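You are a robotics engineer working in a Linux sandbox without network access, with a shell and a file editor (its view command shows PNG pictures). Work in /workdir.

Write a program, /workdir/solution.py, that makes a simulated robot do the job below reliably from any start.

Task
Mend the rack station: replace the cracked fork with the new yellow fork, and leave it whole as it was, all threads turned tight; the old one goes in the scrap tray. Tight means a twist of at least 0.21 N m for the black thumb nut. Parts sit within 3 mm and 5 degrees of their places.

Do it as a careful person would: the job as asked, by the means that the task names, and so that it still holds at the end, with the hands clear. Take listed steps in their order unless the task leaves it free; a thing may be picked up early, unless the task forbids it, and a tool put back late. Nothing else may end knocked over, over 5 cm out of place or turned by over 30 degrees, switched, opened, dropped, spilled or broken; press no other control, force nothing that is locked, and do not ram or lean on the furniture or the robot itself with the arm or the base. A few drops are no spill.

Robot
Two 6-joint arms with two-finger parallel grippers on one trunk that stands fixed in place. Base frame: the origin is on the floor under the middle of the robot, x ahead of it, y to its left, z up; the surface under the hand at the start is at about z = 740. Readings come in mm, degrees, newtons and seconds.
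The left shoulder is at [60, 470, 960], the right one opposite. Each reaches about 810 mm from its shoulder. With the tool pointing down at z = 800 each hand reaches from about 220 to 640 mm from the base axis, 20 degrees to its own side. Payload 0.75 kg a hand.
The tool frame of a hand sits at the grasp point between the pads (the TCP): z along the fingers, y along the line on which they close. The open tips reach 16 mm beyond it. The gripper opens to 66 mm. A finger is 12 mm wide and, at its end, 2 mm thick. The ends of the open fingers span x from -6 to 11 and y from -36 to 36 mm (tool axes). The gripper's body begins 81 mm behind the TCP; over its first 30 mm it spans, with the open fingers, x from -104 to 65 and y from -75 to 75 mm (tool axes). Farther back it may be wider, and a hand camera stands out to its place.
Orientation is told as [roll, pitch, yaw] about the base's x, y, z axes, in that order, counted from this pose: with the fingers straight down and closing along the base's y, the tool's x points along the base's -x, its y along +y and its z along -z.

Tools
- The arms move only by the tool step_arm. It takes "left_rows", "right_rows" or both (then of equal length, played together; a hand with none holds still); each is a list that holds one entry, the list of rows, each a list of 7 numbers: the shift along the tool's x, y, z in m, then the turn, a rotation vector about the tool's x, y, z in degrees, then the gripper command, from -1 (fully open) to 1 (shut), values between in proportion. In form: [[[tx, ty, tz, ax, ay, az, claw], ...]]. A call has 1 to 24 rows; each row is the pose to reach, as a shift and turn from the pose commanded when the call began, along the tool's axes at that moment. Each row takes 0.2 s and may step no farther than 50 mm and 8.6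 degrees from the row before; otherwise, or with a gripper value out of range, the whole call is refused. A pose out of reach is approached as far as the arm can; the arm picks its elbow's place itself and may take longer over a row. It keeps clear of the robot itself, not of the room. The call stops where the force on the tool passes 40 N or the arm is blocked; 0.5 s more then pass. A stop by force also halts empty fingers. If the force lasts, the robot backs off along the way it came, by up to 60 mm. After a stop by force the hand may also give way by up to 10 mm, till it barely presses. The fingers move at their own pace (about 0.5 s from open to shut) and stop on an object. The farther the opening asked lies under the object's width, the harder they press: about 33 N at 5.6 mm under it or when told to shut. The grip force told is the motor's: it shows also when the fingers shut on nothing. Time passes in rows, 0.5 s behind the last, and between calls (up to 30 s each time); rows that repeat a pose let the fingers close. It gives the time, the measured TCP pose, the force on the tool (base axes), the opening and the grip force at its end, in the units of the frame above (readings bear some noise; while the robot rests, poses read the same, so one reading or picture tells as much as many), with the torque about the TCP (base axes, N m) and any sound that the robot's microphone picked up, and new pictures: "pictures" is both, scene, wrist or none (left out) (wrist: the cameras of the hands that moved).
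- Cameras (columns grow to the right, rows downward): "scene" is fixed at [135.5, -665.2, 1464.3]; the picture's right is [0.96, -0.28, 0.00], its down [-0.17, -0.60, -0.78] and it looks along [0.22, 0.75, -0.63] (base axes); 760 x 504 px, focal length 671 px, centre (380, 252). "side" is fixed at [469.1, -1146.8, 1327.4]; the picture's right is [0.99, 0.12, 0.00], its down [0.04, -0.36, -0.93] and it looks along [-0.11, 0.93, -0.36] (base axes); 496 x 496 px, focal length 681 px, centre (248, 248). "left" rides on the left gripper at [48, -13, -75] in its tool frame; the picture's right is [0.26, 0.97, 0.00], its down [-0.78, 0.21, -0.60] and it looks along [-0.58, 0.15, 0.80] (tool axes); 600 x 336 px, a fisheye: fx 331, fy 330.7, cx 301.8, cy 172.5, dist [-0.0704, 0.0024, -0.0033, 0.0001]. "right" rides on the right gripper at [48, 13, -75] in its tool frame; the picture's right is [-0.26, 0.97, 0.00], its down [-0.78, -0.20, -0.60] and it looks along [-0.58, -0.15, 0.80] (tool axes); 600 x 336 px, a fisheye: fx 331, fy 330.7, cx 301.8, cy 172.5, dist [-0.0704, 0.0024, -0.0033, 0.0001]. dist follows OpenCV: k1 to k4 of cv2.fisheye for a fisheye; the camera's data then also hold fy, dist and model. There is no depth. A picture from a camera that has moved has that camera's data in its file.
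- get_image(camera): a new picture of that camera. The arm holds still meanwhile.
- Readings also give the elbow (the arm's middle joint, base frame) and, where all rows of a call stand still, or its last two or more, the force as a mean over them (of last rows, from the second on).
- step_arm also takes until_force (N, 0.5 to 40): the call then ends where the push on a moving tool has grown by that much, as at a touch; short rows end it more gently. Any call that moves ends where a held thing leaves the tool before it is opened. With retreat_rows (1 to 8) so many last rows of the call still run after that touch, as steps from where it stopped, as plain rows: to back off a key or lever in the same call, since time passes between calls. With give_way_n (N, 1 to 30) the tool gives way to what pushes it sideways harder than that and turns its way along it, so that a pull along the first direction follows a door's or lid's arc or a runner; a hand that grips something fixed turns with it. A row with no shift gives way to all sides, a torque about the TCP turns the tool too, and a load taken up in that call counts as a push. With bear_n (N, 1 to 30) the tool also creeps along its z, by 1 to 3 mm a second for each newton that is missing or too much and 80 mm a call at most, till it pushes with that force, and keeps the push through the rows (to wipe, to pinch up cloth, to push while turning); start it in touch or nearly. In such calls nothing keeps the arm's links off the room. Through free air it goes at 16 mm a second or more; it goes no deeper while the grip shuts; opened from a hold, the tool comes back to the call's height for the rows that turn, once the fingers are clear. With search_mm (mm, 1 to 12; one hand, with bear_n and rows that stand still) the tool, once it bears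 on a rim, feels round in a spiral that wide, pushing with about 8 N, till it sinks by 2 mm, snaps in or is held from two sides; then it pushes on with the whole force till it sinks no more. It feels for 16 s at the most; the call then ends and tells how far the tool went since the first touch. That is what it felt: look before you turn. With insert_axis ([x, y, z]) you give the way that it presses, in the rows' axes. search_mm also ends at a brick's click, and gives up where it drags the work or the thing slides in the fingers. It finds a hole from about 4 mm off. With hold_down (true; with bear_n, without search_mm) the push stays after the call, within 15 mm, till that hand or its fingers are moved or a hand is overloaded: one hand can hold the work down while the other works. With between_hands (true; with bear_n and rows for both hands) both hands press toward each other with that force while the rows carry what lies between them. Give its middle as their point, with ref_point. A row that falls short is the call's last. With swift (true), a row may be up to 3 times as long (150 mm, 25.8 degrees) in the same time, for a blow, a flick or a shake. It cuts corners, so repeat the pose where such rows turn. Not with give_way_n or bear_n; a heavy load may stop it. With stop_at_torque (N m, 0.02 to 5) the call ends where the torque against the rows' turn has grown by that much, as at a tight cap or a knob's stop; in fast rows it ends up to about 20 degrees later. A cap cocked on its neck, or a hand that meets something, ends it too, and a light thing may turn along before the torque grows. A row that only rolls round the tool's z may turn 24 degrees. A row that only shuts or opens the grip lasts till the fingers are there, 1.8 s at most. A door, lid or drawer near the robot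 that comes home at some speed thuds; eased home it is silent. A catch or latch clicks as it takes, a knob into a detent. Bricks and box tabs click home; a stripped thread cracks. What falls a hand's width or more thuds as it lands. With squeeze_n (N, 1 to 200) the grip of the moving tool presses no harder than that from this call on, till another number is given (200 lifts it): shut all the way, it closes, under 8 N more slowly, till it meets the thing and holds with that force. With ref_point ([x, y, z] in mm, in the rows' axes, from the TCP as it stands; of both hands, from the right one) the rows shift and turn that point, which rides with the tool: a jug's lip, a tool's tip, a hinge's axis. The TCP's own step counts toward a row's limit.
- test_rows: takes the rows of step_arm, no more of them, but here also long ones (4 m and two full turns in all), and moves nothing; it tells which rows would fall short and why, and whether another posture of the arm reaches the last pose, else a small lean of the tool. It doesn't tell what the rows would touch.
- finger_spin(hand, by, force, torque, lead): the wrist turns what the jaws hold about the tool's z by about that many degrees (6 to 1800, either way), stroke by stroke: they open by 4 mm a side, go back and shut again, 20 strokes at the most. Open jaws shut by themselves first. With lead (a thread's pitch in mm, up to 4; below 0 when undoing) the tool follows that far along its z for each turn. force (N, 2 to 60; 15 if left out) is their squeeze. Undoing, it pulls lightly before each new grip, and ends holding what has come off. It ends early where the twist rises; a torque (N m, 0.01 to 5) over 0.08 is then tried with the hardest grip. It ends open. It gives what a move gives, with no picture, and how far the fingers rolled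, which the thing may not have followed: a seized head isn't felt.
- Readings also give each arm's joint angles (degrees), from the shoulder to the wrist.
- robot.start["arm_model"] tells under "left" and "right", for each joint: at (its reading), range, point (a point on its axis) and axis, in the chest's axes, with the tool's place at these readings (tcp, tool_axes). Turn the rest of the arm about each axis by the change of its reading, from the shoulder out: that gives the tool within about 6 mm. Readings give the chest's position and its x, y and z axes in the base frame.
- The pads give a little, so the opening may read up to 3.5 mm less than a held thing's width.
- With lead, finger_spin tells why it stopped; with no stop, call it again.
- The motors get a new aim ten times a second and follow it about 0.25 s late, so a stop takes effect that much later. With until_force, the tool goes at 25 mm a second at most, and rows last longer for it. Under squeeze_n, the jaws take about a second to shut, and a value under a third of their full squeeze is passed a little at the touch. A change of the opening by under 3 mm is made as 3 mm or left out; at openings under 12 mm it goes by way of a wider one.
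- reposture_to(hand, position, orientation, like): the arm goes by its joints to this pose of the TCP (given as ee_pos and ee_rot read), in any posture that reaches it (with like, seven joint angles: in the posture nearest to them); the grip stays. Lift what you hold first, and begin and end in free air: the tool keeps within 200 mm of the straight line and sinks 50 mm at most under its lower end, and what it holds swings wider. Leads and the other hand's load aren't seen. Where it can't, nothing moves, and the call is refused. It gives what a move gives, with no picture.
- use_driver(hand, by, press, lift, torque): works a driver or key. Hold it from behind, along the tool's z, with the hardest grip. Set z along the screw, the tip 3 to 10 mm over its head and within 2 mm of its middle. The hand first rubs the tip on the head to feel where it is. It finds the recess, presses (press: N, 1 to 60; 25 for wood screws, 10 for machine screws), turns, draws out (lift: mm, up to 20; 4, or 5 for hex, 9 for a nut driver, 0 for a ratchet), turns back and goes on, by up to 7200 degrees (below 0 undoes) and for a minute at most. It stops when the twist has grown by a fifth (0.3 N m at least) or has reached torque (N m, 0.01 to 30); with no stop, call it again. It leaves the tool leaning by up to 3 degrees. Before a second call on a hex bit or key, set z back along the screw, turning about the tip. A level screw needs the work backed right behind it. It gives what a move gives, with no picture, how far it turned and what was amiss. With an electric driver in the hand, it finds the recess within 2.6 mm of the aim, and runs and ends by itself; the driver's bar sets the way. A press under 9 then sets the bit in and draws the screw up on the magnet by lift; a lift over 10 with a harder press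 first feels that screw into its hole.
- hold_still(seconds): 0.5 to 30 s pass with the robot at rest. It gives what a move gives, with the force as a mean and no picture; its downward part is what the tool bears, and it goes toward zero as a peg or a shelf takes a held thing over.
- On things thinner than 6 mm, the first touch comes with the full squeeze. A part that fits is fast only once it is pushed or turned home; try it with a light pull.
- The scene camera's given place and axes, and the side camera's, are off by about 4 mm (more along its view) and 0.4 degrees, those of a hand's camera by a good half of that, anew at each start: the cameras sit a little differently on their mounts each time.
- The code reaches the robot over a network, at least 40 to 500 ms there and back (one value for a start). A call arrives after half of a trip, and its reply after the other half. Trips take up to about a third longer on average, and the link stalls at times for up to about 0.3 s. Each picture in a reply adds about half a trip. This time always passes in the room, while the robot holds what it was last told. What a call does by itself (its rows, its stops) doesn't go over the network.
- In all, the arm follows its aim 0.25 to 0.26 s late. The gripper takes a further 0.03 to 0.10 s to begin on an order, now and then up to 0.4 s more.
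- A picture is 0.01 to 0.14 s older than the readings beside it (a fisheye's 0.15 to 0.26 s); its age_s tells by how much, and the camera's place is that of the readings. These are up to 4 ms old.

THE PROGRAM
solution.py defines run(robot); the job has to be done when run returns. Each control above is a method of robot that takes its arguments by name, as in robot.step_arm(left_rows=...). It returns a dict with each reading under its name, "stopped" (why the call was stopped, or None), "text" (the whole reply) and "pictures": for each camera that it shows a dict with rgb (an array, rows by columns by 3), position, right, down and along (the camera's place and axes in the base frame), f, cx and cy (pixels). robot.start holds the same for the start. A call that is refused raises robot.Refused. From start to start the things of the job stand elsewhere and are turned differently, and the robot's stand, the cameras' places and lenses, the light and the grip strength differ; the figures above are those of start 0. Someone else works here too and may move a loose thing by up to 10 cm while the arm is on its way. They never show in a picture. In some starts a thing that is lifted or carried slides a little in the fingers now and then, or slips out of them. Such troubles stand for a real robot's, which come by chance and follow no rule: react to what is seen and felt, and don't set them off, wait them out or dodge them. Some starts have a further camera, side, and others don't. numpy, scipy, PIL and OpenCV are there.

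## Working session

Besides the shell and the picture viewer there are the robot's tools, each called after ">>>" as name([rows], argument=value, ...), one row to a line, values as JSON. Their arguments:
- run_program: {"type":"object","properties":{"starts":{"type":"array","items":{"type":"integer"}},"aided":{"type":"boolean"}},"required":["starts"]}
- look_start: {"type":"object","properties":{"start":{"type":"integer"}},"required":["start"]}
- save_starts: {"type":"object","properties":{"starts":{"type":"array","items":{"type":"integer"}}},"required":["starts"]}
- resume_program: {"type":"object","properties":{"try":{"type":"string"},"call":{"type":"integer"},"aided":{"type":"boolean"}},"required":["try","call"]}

Start 0 reads:
time_s: 0.0
left_ee_pos: [278.6, 79.9, 1064.2]
left_ee_rot: [1.0, 0.7, -0.2]
left_ft_force: [0.8, 1.3, -0.2]
left_torque: [0.02, 0.02, 0.02]
left_finger_gap: 66.0
left_finger_force: 0.0
left_joint angles: [60.7, 19.0, 0.0, 63.4, 0.1, 98.8, 60.5]
left_elbow: [134.9, 335.9, 1224.0]
right_ee_pos: [303.5, -182.5, 1102.4]
right_ee_rot: [-0.9, 0.6, 0.2]
right_ft_force: [0.2, -1.0, -0.1]
right_torque: [-0.01, 0.01, -0.01]
right_finger_gap: 66.0
right_finger_force: 0.2
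right_joint angles: [49.8, 4.8, 0.0, 76.0, -0.1, 100.4, 49.5]
right_elbow: [115.1, -406.0, 1254.0]
chest position: [-0.1, -0.1, 960.0]
chest axes: [[1.0, 0.0004, 0.0], [-0.0004, 1.0, 0.0], [0.0, 0.0, 1.0]]
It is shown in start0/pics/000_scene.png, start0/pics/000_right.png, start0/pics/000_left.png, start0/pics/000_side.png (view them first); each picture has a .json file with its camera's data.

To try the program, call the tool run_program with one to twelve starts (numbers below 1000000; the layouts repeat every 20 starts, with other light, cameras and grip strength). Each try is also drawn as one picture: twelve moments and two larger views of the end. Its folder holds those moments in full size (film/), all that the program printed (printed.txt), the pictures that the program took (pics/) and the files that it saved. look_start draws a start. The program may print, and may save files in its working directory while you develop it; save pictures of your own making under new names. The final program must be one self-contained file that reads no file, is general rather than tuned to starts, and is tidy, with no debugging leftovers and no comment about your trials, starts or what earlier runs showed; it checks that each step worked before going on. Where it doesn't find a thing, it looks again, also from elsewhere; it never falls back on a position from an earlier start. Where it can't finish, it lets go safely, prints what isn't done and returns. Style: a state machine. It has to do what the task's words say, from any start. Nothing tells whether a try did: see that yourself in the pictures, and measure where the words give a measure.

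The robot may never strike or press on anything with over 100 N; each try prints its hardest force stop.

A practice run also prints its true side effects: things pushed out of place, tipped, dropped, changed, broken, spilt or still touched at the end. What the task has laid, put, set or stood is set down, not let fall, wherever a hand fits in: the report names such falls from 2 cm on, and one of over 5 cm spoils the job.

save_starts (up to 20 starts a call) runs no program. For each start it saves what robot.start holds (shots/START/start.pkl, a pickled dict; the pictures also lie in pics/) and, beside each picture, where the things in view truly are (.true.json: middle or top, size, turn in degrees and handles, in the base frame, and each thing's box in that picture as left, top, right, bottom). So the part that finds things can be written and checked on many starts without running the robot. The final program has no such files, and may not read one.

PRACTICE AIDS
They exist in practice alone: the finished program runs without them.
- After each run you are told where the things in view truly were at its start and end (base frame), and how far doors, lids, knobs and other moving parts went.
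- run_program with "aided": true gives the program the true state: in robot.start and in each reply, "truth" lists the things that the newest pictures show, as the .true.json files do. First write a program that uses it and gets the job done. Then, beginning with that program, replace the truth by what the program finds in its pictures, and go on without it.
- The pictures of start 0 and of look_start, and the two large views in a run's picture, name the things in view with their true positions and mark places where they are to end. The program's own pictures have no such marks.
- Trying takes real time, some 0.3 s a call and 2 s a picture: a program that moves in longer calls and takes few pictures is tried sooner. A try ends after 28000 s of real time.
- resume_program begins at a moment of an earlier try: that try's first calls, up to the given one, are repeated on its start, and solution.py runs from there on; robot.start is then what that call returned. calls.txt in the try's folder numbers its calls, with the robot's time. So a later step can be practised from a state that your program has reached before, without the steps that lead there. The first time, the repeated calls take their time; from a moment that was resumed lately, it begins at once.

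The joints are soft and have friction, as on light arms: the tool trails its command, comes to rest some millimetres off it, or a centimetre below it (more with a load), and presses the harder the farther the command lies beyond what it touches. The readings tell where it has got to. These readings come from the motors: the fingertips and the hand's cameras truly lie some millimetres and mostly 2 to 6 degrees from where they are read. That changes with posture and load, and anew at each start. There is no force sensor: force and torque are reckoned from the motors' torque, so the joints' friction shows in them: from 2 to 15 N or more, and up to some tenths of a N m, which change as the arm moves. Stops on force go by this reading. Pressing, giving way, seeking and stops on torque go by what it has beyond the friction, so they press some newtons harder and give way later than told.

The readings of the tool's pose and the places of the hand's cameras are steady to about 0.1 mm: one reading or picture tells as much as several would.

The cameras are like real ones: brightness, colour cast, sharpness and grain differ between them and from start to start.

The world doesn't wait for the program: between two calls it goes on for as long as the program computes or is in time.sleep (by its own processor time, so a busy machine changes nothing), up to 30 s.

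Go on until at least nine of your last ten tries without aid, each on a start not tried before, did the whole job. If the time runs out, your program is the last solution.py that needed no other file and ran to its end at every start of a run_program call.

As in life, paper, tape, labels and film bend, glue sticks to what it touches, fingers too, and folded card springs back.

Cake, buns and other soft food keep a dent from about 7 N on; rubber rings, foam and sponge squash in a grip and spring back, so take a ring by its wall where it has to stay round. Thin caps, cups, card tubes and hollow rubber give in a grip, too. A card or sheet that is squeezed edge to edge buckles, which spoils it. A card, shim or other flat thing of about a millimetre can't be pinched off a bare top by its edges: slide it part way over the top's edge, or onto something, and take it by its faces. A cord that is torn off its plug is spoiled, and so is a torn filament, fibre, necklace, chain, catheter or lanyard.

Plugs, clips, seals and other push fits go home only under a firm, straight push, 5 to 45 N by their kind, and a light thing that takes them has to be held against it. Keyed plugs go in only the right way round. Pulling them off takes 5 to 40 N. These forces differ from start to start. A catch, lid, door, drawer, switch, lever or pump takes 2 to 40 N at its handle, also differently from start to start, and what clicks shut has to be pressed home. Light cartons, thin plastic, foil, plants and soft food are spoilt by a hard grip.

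```bash
cd /workdir; ls -laR . | head -50; cat start0/pics/*.json; nproc; free -g; python3 -c "import cv2, numpy, scipy; print(cv2.__version__, numpy.__version__, scipy.__version__)"
```

```text
.:
total 16
drwxr-xr-x  4 agent agent 4096 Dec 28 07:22 .
drwxr-xr-x 22 root  root  4096 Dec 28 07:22 ..
drwxr-xr-x  2 agent agent 4096 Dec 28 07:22 pics
drwxr-xr-x  3 agent agent 4096 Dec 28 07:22 start0

./pics:
total 8
drwxr-xr-x 2 agent agent 4096 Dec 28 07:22 .
drwxr-xr-x 4 agent agent 4096 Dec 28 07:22 ..

./start0:
total 12
drwxr-xr-x 3 agent agent 4096 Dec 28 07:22 .
drwxr-xr-x 4 agent agent 4096 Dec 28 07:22 ..
drwxr-xr-x 2 agent agent 4096 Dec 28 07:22 pics

./start0/pics:
total 1452
drwxr-xr-x 2 agent agent   4096 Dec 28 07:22 .
drwxr-xr-x 3 agent agent   4096 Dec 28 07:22 ..
-rw-r--r-- 1 agent agent    271 Jan  1  1970 000_left.json
-rw-r--r-- 1 agent agent 246728 Jan  1  1970 000_left.png
-rw-r--r-- 1 agent agent    274 Jan  1  1970 000_right.json
-rw-r--r-- 1 agent agent 329965 Jan  1  1970 000_right.png
-rw-r--r-- 1 agent agent    197 Jan  1  1970 000_scene.json
-rw-r--r-- 1 agent agent 512240 Jan  1  1970 000_scene.png
-rw-r--r-- 1 agent agent    197 Jan  1  1970 000_side.json
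-rw-r--r-- 1 agent agent 361463 Jan  1  1970 000_side.png
{"position": [231.9, 66.4, 1139.8], "right": [-0.2517, 0.9676, 0.0195], "down": [0.7827, 0.1917, 0.592], "along": [0.5692, 0.1643, -0.8056], "f": 331.0, "cx": 301.8, "cy": 172.5, "fy": 330.7, "dist": [-0.0704, 0.0024, -0.0033, 0.0001], "model": "fisheye", "age_s": 0.219}{"position": [256.9, -168.9, 1178.3], "right": [0.253, 0.9673, -0.0176], "down": [0.782, -0.1939, 0.5923], "along": [0.5695, -0.1636, -0.8056], "f": 331.0, "cx": 301.8, "cy": 172.5, "fy": 330.7, "dist": [-0.0704, 0.0024, -0.0033, 0.0001], "model": "fisheye", "age_s": 0.174}{"position": [135.5, -665.2, 1464.3], "right": [0.9609, -0.2769, 0.0], "down": [-0.1741, -0.6043, -0.7775], "along": [0.2153, 0.7471, -0.6289], "f": 671.2, "cx": 380.0, "cy": 252.0, "age_s": 0.098}{"position": [469.1, -1146.8, 1327.4], "right": [0.9926, 0.1218, 0.0], "down": [0.0441, -0.3591, -0.9322], "along": [-0.1135, 0.9253, -0.3618], "f": 681.4, "cx": 248.0, "cy": 248.0, "age_s": 0.093}2
               total        used        free      shared  buff/cache   available
Mem:               3           0           3           0           0           3
Swap:              0           0           0
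4.12.0 2.3.5 1.16.1
```

View /workdir/start0/pics/000_scene.png

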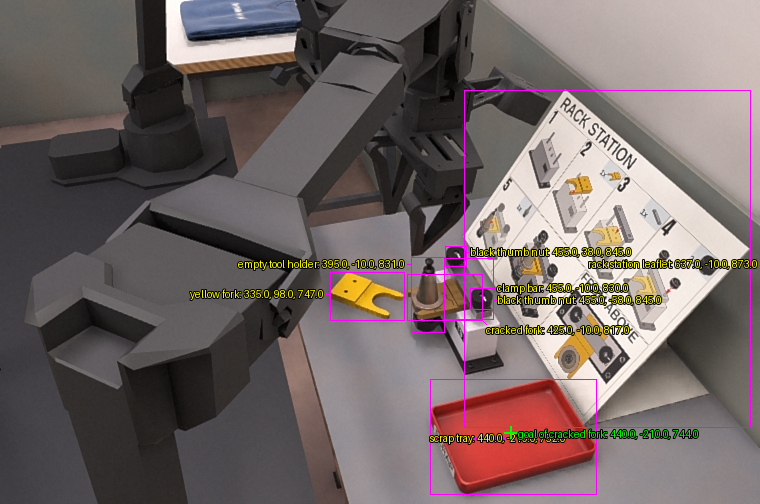

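View /workdir/start0/pics/000_right.png

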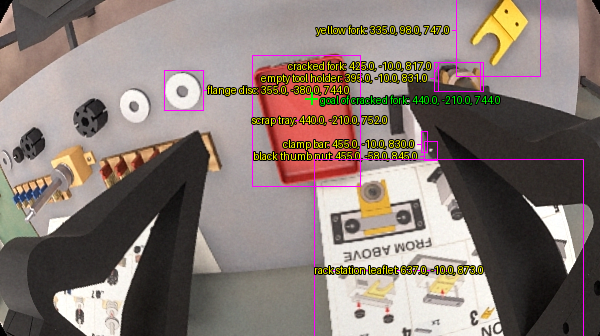

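View /workdir/start0/pics/000_left.png

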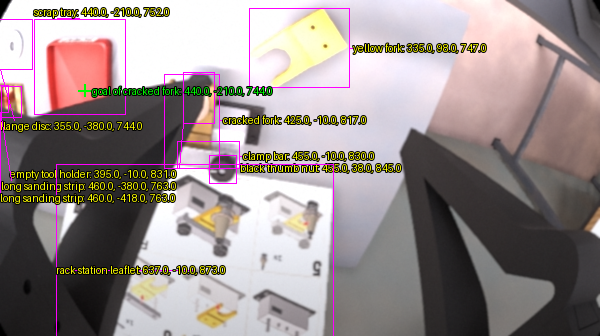

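View /workdir/start0/pics/000_side.png

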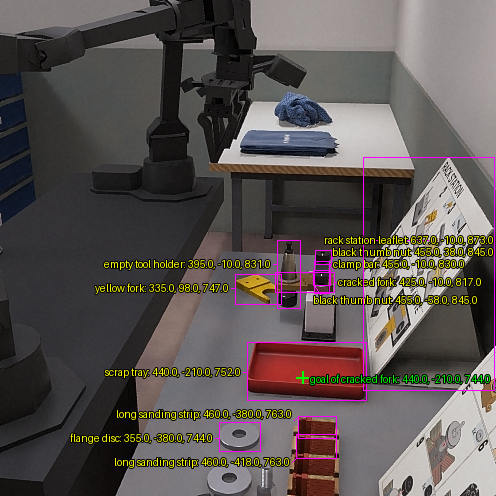

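>>> save_starts(starts=[0,1,2,3,4,5,6,7,8,9,10,11,12,13,14,15,16,17,18,19])

```text
shots/0: start.pkl, pics/000_scene.true.json, pics/000_right.true.json, pics/000_left.true.json, pics/000_side.true.json
shots/1: start.pkl, pics/000_scene.true.json, pics/000_right.true.json, pics/000_left.true.json, pics/000_side.true.json
shots/2: start.pkl, pics/000_scene.true.json, pics/000_right.true.json, pics/000_left.true.json, pics/000_side.true.json
shots/3: start.pkl, pics/000_scene.true.json, pics/000_right.true.json, pics/000_left.true.json, pics/000_side.true.json
shots/4: start.pkl, pics/000_scene.true.json, pics/000_right.true.json, pics/000_left.true.json, pics/000_side.true.json
shots/5: start.pkl, pics/000_scene.true.json, pics/000_right.true.json, pics/000_left.true.json, pics/000_side.true.json
shots/6: start.pkl, pics/000_scene.true.json, pics/000_right.true.json, pics/000_left.true.json, pics/000_side.true.json
shots/7: start.pkl, pics/000_scene.true.json, pics/000_right.true.json, pics/000_left.true.json, pics/000_side.true.json
shots/8: start.pkl, pics/000_scene.true.json, pics/000_right.true.json, pics/000_left.true.json, pics/000_side.true.json
shots/9: start.pkl, pics/000_scene.true.json, pics/000_right.true.json, pics/000_left.true.json, pics/000_side.true.json
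shots/10: start.pkl, pics/000_scene.true.json, pics/000_right.true.json, pics/000_left.true.json, pics/000_side.true.json
shots/11: start.pkl, pics/000_scene.true.json, pics/000_right.true.json, pics/000_left.true.json, pics/000_side.true.json
shots/12: start.pkl, pics/000_scene.true.json, pics/000_right.true.json, pics/000_left.true.json, pics/000_side.true.json
shots/13: start.pkl, pics/000_scene.true.json, pics/000_right.true.json, pics/000_left.true.json, pics/000_side.true.json
shots/14: start.pkl, pics/000_scene.true.json, pics/000_right.true.json, pics/000_left.true.json, pics/000_side.true.json
shots/15: start.pkl, pics/000_scene.true.json, pics/000_right.true.json, pics/000_left.true.json, pics/000_side.true.json
shots/16: start.pkl, pics/000_scene.true.json, pics/000_right.true.json, pics/000_left.true.json, pics/000_side.true.json
shots/17: start.pkl, pics/000_scene.true.json, pics/000_right.true.json, pics/000_left.true.json, pics/000_side.true.json
shots/18: start.pkl, pics/000_scene.true.json, pics/000_right.true.json, pics/000_left.true.json, pics/000_side.true.json
shots/19: start.pkl, pics/000_scene.true.json, pics/000_right.true.json, pics/000_left.true.json, pics/000_side.true.json
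```

```bash
cd /workdir; ls -R shots/0 shots/1; for f in shots/0/pics/*.true.json; do echo $f; cat $f; echo; done; python3 -c "
import pickle
d=pickle.load(open('shots/0/start.pkl','rb'))
for k,v in d.items():
    if k=='pictures':
        for c,p in v.items(): print(c,{a:(b if a!='rgb' else b.shape) for a,b in p.items()})
    else: print(k,repr(v))
"
```

```text
shots/0:
pics
start.pkl

shots/0/pics:
000_left.json
000_left.png
000_left.true.json
000_right.json
000_right.png
000_right.true.json
000_scene.json
000_scene.png
000_scene.true.json
000_side.json
000_side.png
000_side.true.json

shots/1:
pics
start.pkl

shots/1/pics:
000_left.json
000_left.png
000_left.true.json
000_right.json
000_right.png
000_right.true.json
000_scene.json
000_scene.png
000_scene.true.json
000_side.json
000_side.png
000_side.true.json
shots/0/pics/000_left.true.json
{"time_s": 0.0, "things": [{"name": "yellow fork", "centre": [335.0, 98.0, 747.0], "size": [56.0, 104.0, 14.0], "yaw": 46.0, "tilt": 0, "foot_top_z": [740.0, 754.0], "box": [249, 8, 349, 87]}, {"name": "clamp bar", "centre": [455.0, -10.0, 830.0], "size": [124.0, 24.0, 12.0], "yaw": -90.0, "tilt": 0, "foot_top_z": [824.0, 836.0], "box": [177, 141, 239, 168]}, {"name": "empty tool holder", "centre": [395.0, -10.0, 831.0], "size": [47.0, 42.0, 125.0], "yaw": -90.0, "tilt": 0, "foot_top_z": [768.0, 893.0], "box": [183, 72, 214, 123]}, {"name": "black thumb nut", "centre": [455.0, 38.0, 845.0], "size": [30.0, 30.0, 19.0], "yaw": -90.0, "tilt": 0, "foot_top_z": [836.0, 855.0], "box": [209, 155, 236, 183]}, {"name": "black thumb nut", "centre": [455.0, -58.0, 845.0], "size": [30.0, 30.0, 19.0], "yaw": -90.0, "tilt": 0, "foot_top_z": [836.0, 855.0]}, {"name": "cracked fork", "centre": [425.0, -10.0, 817.0], "size": [56.0, 104.0, 14.0],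 "yaw": -90.0, "tilt": 0, "foot_top_z": [810.0, 824.0], "box": [164, 74, 219, 168]}, {"name": "fork scrap", "top": [440.0, -210.0, 744.0], "size": [114.0, 174.0], "yaw": -90.0}, {"name": "scrap tray", "centre": [440.0, -210.0, 752.0], "size": [120.0, 180.0, 25.0], "yaw": -90.0, "tilt": 0, "foot_top_z": [740.0, 765.0], "box": [34, 19, 125, 114]}, {"name": "flange disc", "centre": [355.0, -380.0, 744.0], "size": [56.0, 56.0, 8.0], "yaw": -90.0, "tilt": 0, "foot_top_z": [740.0, 748.0], "box": [-3, 19, 32, 69]}, {"name": "long sanding strip", "centre": [460.0, -380.0, 763.0], "size": [50.0, 8.0, 35.0], "yaw": 0.0, "tilt": 0, "foot_top_z": [746.0, 781.0], "box": [1, 86, 21, 117]}, {"name": "rack station leaflet", "centre": [637.0, -10.0, 873.0], "size": [420.0, 193.0, 265.0], "yaw": -90.0, "tilt": 0, "foot_top_z": [740.0, 1005.0], "box": [56, 164, 333, 381]}, {"name": "long sanding strip", "centre": [460.0, -418.0, 763.0], "size": [50.0, 8.0, 35.0], "yaw": 0.0, "tilt": 0, "foot_top_z": [746.0, 781.0], "box": [-9, 85, 8, 112]}]}
shots/0/pics/000_right.true.json
{"time_s": 0.0, "things": [{"name": "yellow fork", "centre": [335.0, 98.0, 747.0], "size": [56.0, 104.0, 14.0], "yaw": 46.0, "tilt": 0, "foot_top_z": [740.0, 754.0], "box": [456, -19, 540, 76]}, {"name": "clamp bar", "centre": [455.0, -10.0, 830.0], "size": [124.0, 24.0, 12.0], "yaw": -90.0, "tilt": 0, "foot_top_z": [824.0, 836.0], "box": [421, 131, 427, 152]}, {"name": "empty tool holder", "centre": [395.0, -10.0, 831.0], "size": [47.0, 42.0, 125.0], "yaw": -90.0, "tilt": 0, "foot_top_z": [768.0, 893.0], "box": [434, 62, 480, 91]}, {"name": "black thumb nut", "centre": [455.0, 38.0, 845.0], "size": [30.0, 30.0, 19.0], "yaw": -90.0, "tilt": 0, "foot_top_z": [836.0, 855.0]}, {"name": "black thumb nut", "centre": [455.0,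 -58.0, 845.0], "size": [30.0, 30.0, 19.0], "yaw": -90.0, "tilt": 0, "foot_top_z": [836.0, 855.0], "box": [424, 141, 437, 160]}, {"name": "cracked fork", "centre": [425.0, -10.0, 817.0], "size": [56.0, 104.0, 14.0], "yaw": -90.0, "tilt": 0, "foot_top_z": [810.0, 824.0], "box": [438, 62, 483, 91]}, {"name": "fork scrap", "top": [440.0, -210.0, 744.0], "size": [114.0, 174.0], "yaw": -90.0}, {"name": "scrap tray", "centre": [440.0, -210.0, 752.0], "size": [120.0, 180.0, 25.0], "yaw": -90.0, "tilt": 0, "foot_top_z": [740.0, 765.0], "box": [252, 55, 360, 186]}, {"name": "flange disc", "centre": [355.0, -380.0, 744.0], "size": [56.0, 56.0, 8.0], "yaw": -90.0, "tilt": 0, "foot_top_z": [740.0, 748.0], "box": [164, 70, 203, 110]}, {"name": "long sanding strip", "centre": [460.0, -380.0, 763.0], "size": [50.0, 8.0, 35.0], "yaw": 0.0, "tilt": 0, "foot_top_z": [746.0, 781.0]}, {"name": "rack station leaflet", "centre": [637.0, -10.0, 873.0], "size": [420.0, 193.0, 265.0], "yaw": -90.0, "tilt": 0, "foot_top_z": [740.0, 1005.0], "box": [314, 159, 583, 376]}, {"name": "long sanding strip", "centre": [460.0, -418.0, 763.0], "size": [50.0, 8.0, 35.0], "yaw": 0.0, "tilt": 0, "foot_top_z": [746.0, 781.0]}]}
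shots/0/pics/000_scene.true.json
{"time_s": 0.0, "things": [{"name": "yellow fork", "centre": [335.0, 98.0, 747.0], "size": [56.0, 104.0, 14.0], "yaw": 46.0, "tilt": 0, "foot_top_z": [740.0, 754.0], "box": [330, 272, 404, 320]}, {"name": "clamp bar", "centre": [455.0, -10.0, 830.0], "size": [124.0, 24.0, 12.0], "yaw": -90.0, "tilt": 0, "foot_top_z": [824.0, 836.0], "box": [444, 258, 493, 319]}, {"name": "empty tool holder", "centre": [395.0, -10.0, 831.0], "size": [47.0, 42.0, 125.0], "yaw": -90.0, "tilt": 0, "foot_top_z": [768.0, 893.0], "box": [411, 257, 444, 332]}, {"name": "black thumb nut", "centre": [455.0, 38.0, 845.0], "size": [30.0, 30.0, 19.0], "yaw": -90.0, "tilt": 0, "foot_top_z": [836.0, 855.0], "box": [445, 246, 466, 266]}, {"name": "black thumb nut", "centre": [455.0, -58.0, 845.0], "size": [30.0, 30.0, 19.0], "yaw": -90.0, "tilt": 0, "foot_top_z": [836.0, 855.0], "box": [470, 288, 493, 309]}, {"name": "cracked fork", "centre": [425.0, -10.0, 817.0], "size": [56.0, 104.0, 14.0], "yaw": -90.0, "tilt": 0, "foot_top_z": [810.0, 824.0], "box": [407, 274, 482, 320]}, {"name": "fork scrap", "top": [440.0, -210.0, 744.0], "size": [114.0, 174.0], "yaw": -90.0}, {"name": "scrap tray", "centre": [440.0, -210.0, 752.0], "size": [120.0, 180.0, 25.0], "yaw": -90.0, "tilt": 0, "foot_top_z": [740.0, 765.0], "box": [430, 379, 596, 494]}, {"name": "flange disc", "centre": [355.0, -380.0, 744.0], "size": [56.0, 56.0, 8.0], "yaw": -90.0, "tilt": 0, "foot_top_z": [740.0, 748.0]}, {"name": "long sanding strip", "centre": [460.0, -380.0, 763.0], "size": [50.0, 8.0, 35.0], "yaw": 0.0, "tilt": 0, "foot_top_z": [746.0, 781.0]}, {"name": "rack station leaflet", "centre": [637.0, -10.0, 873.0], "size": [420.0, 193.0, 265.0], "yaw": -90.0, "tilt": 0, "foot_top_z": [740.0, 1005.0], "box":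 [464, 90, 750, 427]}, {"name": "long sanding strip", "centre": [460.0, -418.0, 763.0], "size": [50.0, 8.0, 35.0], "yaw": 0.0, "tilt": 0, "foot_top_z": [746.0, 781.0]}]}
shots/0/pics/000_side.true.json
{"time_s": 0.0, "things": [{"name": "yellow fork", "centre": [335.0, 98.0, 747.0], "size": [56.0, 104.0, 14.0], "yaw": 46.0, "tilt": 0, "foot_top_z": [740.0, 754.0], "box": [235, 274, 281, 304]}, {"name": "clamp bar", "centre": [455.0, -10.0, 830.0], "size": [124.0, 24.0, 12.0], "yaw": -90.0, "tilt": 0, "foot_top_z": [824.0, 836.0], "box": [314, 261, 329, 293]}, {"name": "empty tool holder", "centre": [395.0, -10.0, 831.0], "size": [47.0, 42.0, 125.0], "yaw": -90.0, "tilt": 0, "foot_top_z": [768.0, 893.0], "box": [277, 240, 300, 308]}, {"name": "black thumb nut", "centre": [455.0, 38.0, 845.0], "size": [30.0, 30.0, 19.0], "yaw": -90.0, "tilt": 0, "foot_top_z": [836.0, 855.0], "box": [315, 250, 331, 264]}, {"name": "black thumb nut", "centre": [455.0, -58.0, 845.0], "size": [30.0, 30.0, 19.0], "yaw": -90.0, "tilt": 0, "foot_top_z": [836.0, 855.0], "box": [313, 270, 330, 285]}, {"name": "cracked fork", "centre": [425.0, -10.0, 817.0], "size": [56.0, 104.0, 14.0], "yaw": -90.0, "tilt": 0, "foot_top_z": [810.0, 824.0], "box": [275, 272, 334, 292]}, {"name": "fork scrap", "top": [440.0, -210.0, 744.0], "size": [114.0, 174.0], "yaw": -90.0}, {"name": "scrap tray", "centre": [440.0, -210.0, 752.0], "size": [120.0, 180.0, 25.0], "yaw": -90.0, "tilt": 0, "foot_top_z": [740.0, 765.0], "box": [247, 342, 366, 400]}, {"name": "flange disc", "centre": [355.0, -380.0, 744.0], "size": [56.0, 56.0, 8.0], "yaw": -90.0, "tilt": 0, "foot_top_z": [740.0, 748.0], "box": [219, 422, 260, 451]}, {"name": "long sanding strip", "centre": [460.0, -380.0, 763.0], "size": [50.0, 8.0, 35.0], "yaw": 0.0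, "tilt": 0, "foot_top_z": [746.0, 781.0], "box": [298, 416, 336, 438]}, {"name": "rack station leaflet", "centre": [637.0, -10.0, 873.0], "size": [420.0, 193.0, 265.0], "yaw": -90.0, "tilt": 0, "foot_top_z": [740.0, 1005.0], "box": [363, 157, 494, 390]}, {"name": "long sanding strip", "centre": [460.0, -418.0, 763.0], "size": [50.0, 8.0, 35.0], "yaw": 0.0, "tilt": 0, "foot_top_z": [746.0, 781.0], "box": [296, 434, 336, 458]}]}
stopped None
text 'time_s: 0.0\nleft_ee_pos: [278.6, 79.9, 1064.2]\nleft_ee_rot: [1.0, 0.7, -0.2]\nleft_ft_force: [0.8, 1.3, -0.2]\nleft_torque: [0.02, 0.02, 0.02]\nleft_finger_gap: 66.0\nleft_finger_force: 0.0\nleft_joint angles: [60.7, 19.0, 0.0, 63.4, 0.1, 98.8, 60.5]\nleft_elbow: [134.9, 335.9, 1224.0]\nright_ee_pos: [303.5, -182.5, 1102.4]\nright_ee_rot: [-0.9, 0.6, 0.2]\nright_ft_force: [0.2, -1.0, -0.1]\nright_torque: [-0.01, 0.01, -0.01]\nright_finger_gap: 66.0\nright_finger_force: 0.2\nright_joint angles: [49.8, 4.8, 0.0, 76.0, -0.1, 100.4, 49.5]\nright_elbow: [115.1, -406.0, 1254.0]\nchest position: [-0.1, -0.1, 960.0]\nchest axes: [[1.0, 0.0004, 0.0], [-0.0004, 1.0, 0.0], [0.0, 0.0, 1.0]]'
time_s 0.0
left_ee_pos [278.6, 79.9, 1064.2]
left_ee_rot [1.0, 0.7, -0.2]
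left_ft_force [0.8, 1.3, -0.2]
left_torque [0.02, 0.02, 0.02]
left_finger_gap 66.0
left_finger_force 0.0
left_joint angles [60.7, 19.0, 0.0, 63.4, 0.1, 98.8, 60.5]
left_elbow [134.9, 335.9, 1224.0]
right_ee_pos [303.5, -182.5, 1102.4]
right_ee_rot [-0.9, 0.6, 0.2]
right_ft_force [0.2, -1.0, -0.1]
right_torque [-0.01, 0.01, -0.01]
right_finger_gap 66.0
right_finger_force 0.2
right_joint angles [49.8, 4.8, 0.0, 76.0, -0.1, 100.4, 49.5]
right_elbow [115.1, -406.0, 1254.0]
chest position [-0.1, -0.1, 960.0]
chest axes [[1.0, 0.0004, 0.0], [-0.0004, 1.0, 0.0], [0.0, 0.0, 1.0]]
scene {'position': array([ 135.5, -665.2, 1464.3]), 'right': array([ 0.9609, -0.2769,  0.    ]), 'down': array([-0.1741, -0.6043, -0.7775]), 'along': array([ 0.2153,  0.7471, -0.6289]), 'f': 671.2, 'cx': 380.0, 'cy': 252.0, 'age_s': 0.098, 'rgb': (504, 760, 3)}
right {'position': array([ 256.9, -168.9, 1178.3]), 'right': array([ 0.253 ,  0.9673, -0.0176]), 'down': array([ 0.782 , -0.1939,  0.5923]), 'along': array([ 0.5695, -0.1636, -0.8056]), 'f': 331.0, 'cx': 301.8, 'cy': 172.5, 'fy': 330.7, 'dist': array([-0.0704,  0.0024, -0.0033,  0.0001]), 'model': 'fisheye', 'age_s': 0.174, 'rgb': (336, 600, 3)}
left {'position': array([ 231.9,   66.4, 1139.8]), 'right': array([-0.2517,  0.9676,  0.0195]), 'down': array([0.7827, 0.1917, 0.592 ]), 'along': array([ 0.5692,  0.1643, -0.8056]), 'f': 331.0, 'cx': 301.8, 'cy': 172.5, 'fy': 330.7, 'dist': array([-0.0704,  0.0024, -0.0033,  0.0001]), 'model': 'fisheye', 'age_s': 0.219, 'rgb': (336, 600, 3)}
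side {'position': array([  469.1, -1146.8,  1327.4]), 'right': array([0.9926, 0.1218, 0.    ]), 'down': array([ 0.0441, -0.3591, -0.9322]), 'along': array([-0.1135,  0.9253, -0.3618]), 'f': 681.4, 'cx': 248.0, 'cy': 248.0, 'age_s': 0.093, 'rgb': (496, 496, 3)}
arm_model {'left': {'at': [60.68, 19.0, 0.01, 63.42, 0.14, 98.77, 60.46], 'range': [[-175.0, 175.0], [-104.0, 70.0], [0.0, 0.0], [2.0, 178.0], [-175.0, 175.0], [-105.0, 126.0], [-175.0, 175.0]], 'point': [[60.0, 470.0, -48.1], [60.0, 470.0, 0.0], [60.0, 470.0, 0.0], [135.4, 335.8, 264.3], [232.5, 162.9, 290.7], [281.0, 76.5, 303.9], [279.7, 78.2, 199.1]], 'axis': [[0.0, 0.0, -1.0], [0.8719, 0.4896, 0.0], [0.0, 0.0, 0.0], [0.8719, 0.4896, 0.0], [-0.4854, 0.8643, -0.132], [0.8721, 0.4894, -0.0024], [0.0122, -0.0169, 0.9998]], 'slides': [False, False, False, False, False, False, False], 'tcp': [278.6, 79.8, 104.2], 'tool_axes': [[-0.9999, 0.0033, 0.0115], [0.0035, 0.9999, 0.0168], [-0.0114, 0.0169, -0.9998]]}, 'right': {'at': [49.81, 4.78, 0.0, 75.97, -0.1, 100.37, 49.53], 'range': [[-175.0, 175.0], [-104.0, 70.0], [0.0, 0.0], [2.0, 178.0], [-175.0, 175.0], [-105.0, 126.0], [-175.0, 175.0]], 'point': [[60.0, -470.0, -48.0], [60.0, -470.0, 0.0], [60.0, -470.0, 0.0], [114.4, -405.6, 294.0], [241.8, -254.8, 326.2], [305.5, -179.4, 342.2], [304.3, -181.0, 237.5]], 'axis': [[0.0, 0.0, 1.0], [-0.764, 0.6453, 0.0], [0.0, 0.0, 0.0], [-0.764, 0.6453, 0.0], [0.6369, 0.754, 0.1608], [-0.7638, 0.6455, -0.0017], [-0.0113, -0.016, -0.9998]], 'slides': [False, False, False, False, False, False, False], 'tcp': [303.3, -182.6, 142.5], 'tool_axes': [[-0.9999, -0.0037, 0.0105], [-0.0039, 0.9999, -0.0159], [-0.0105, -0.016, -0.9998]]}}
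```

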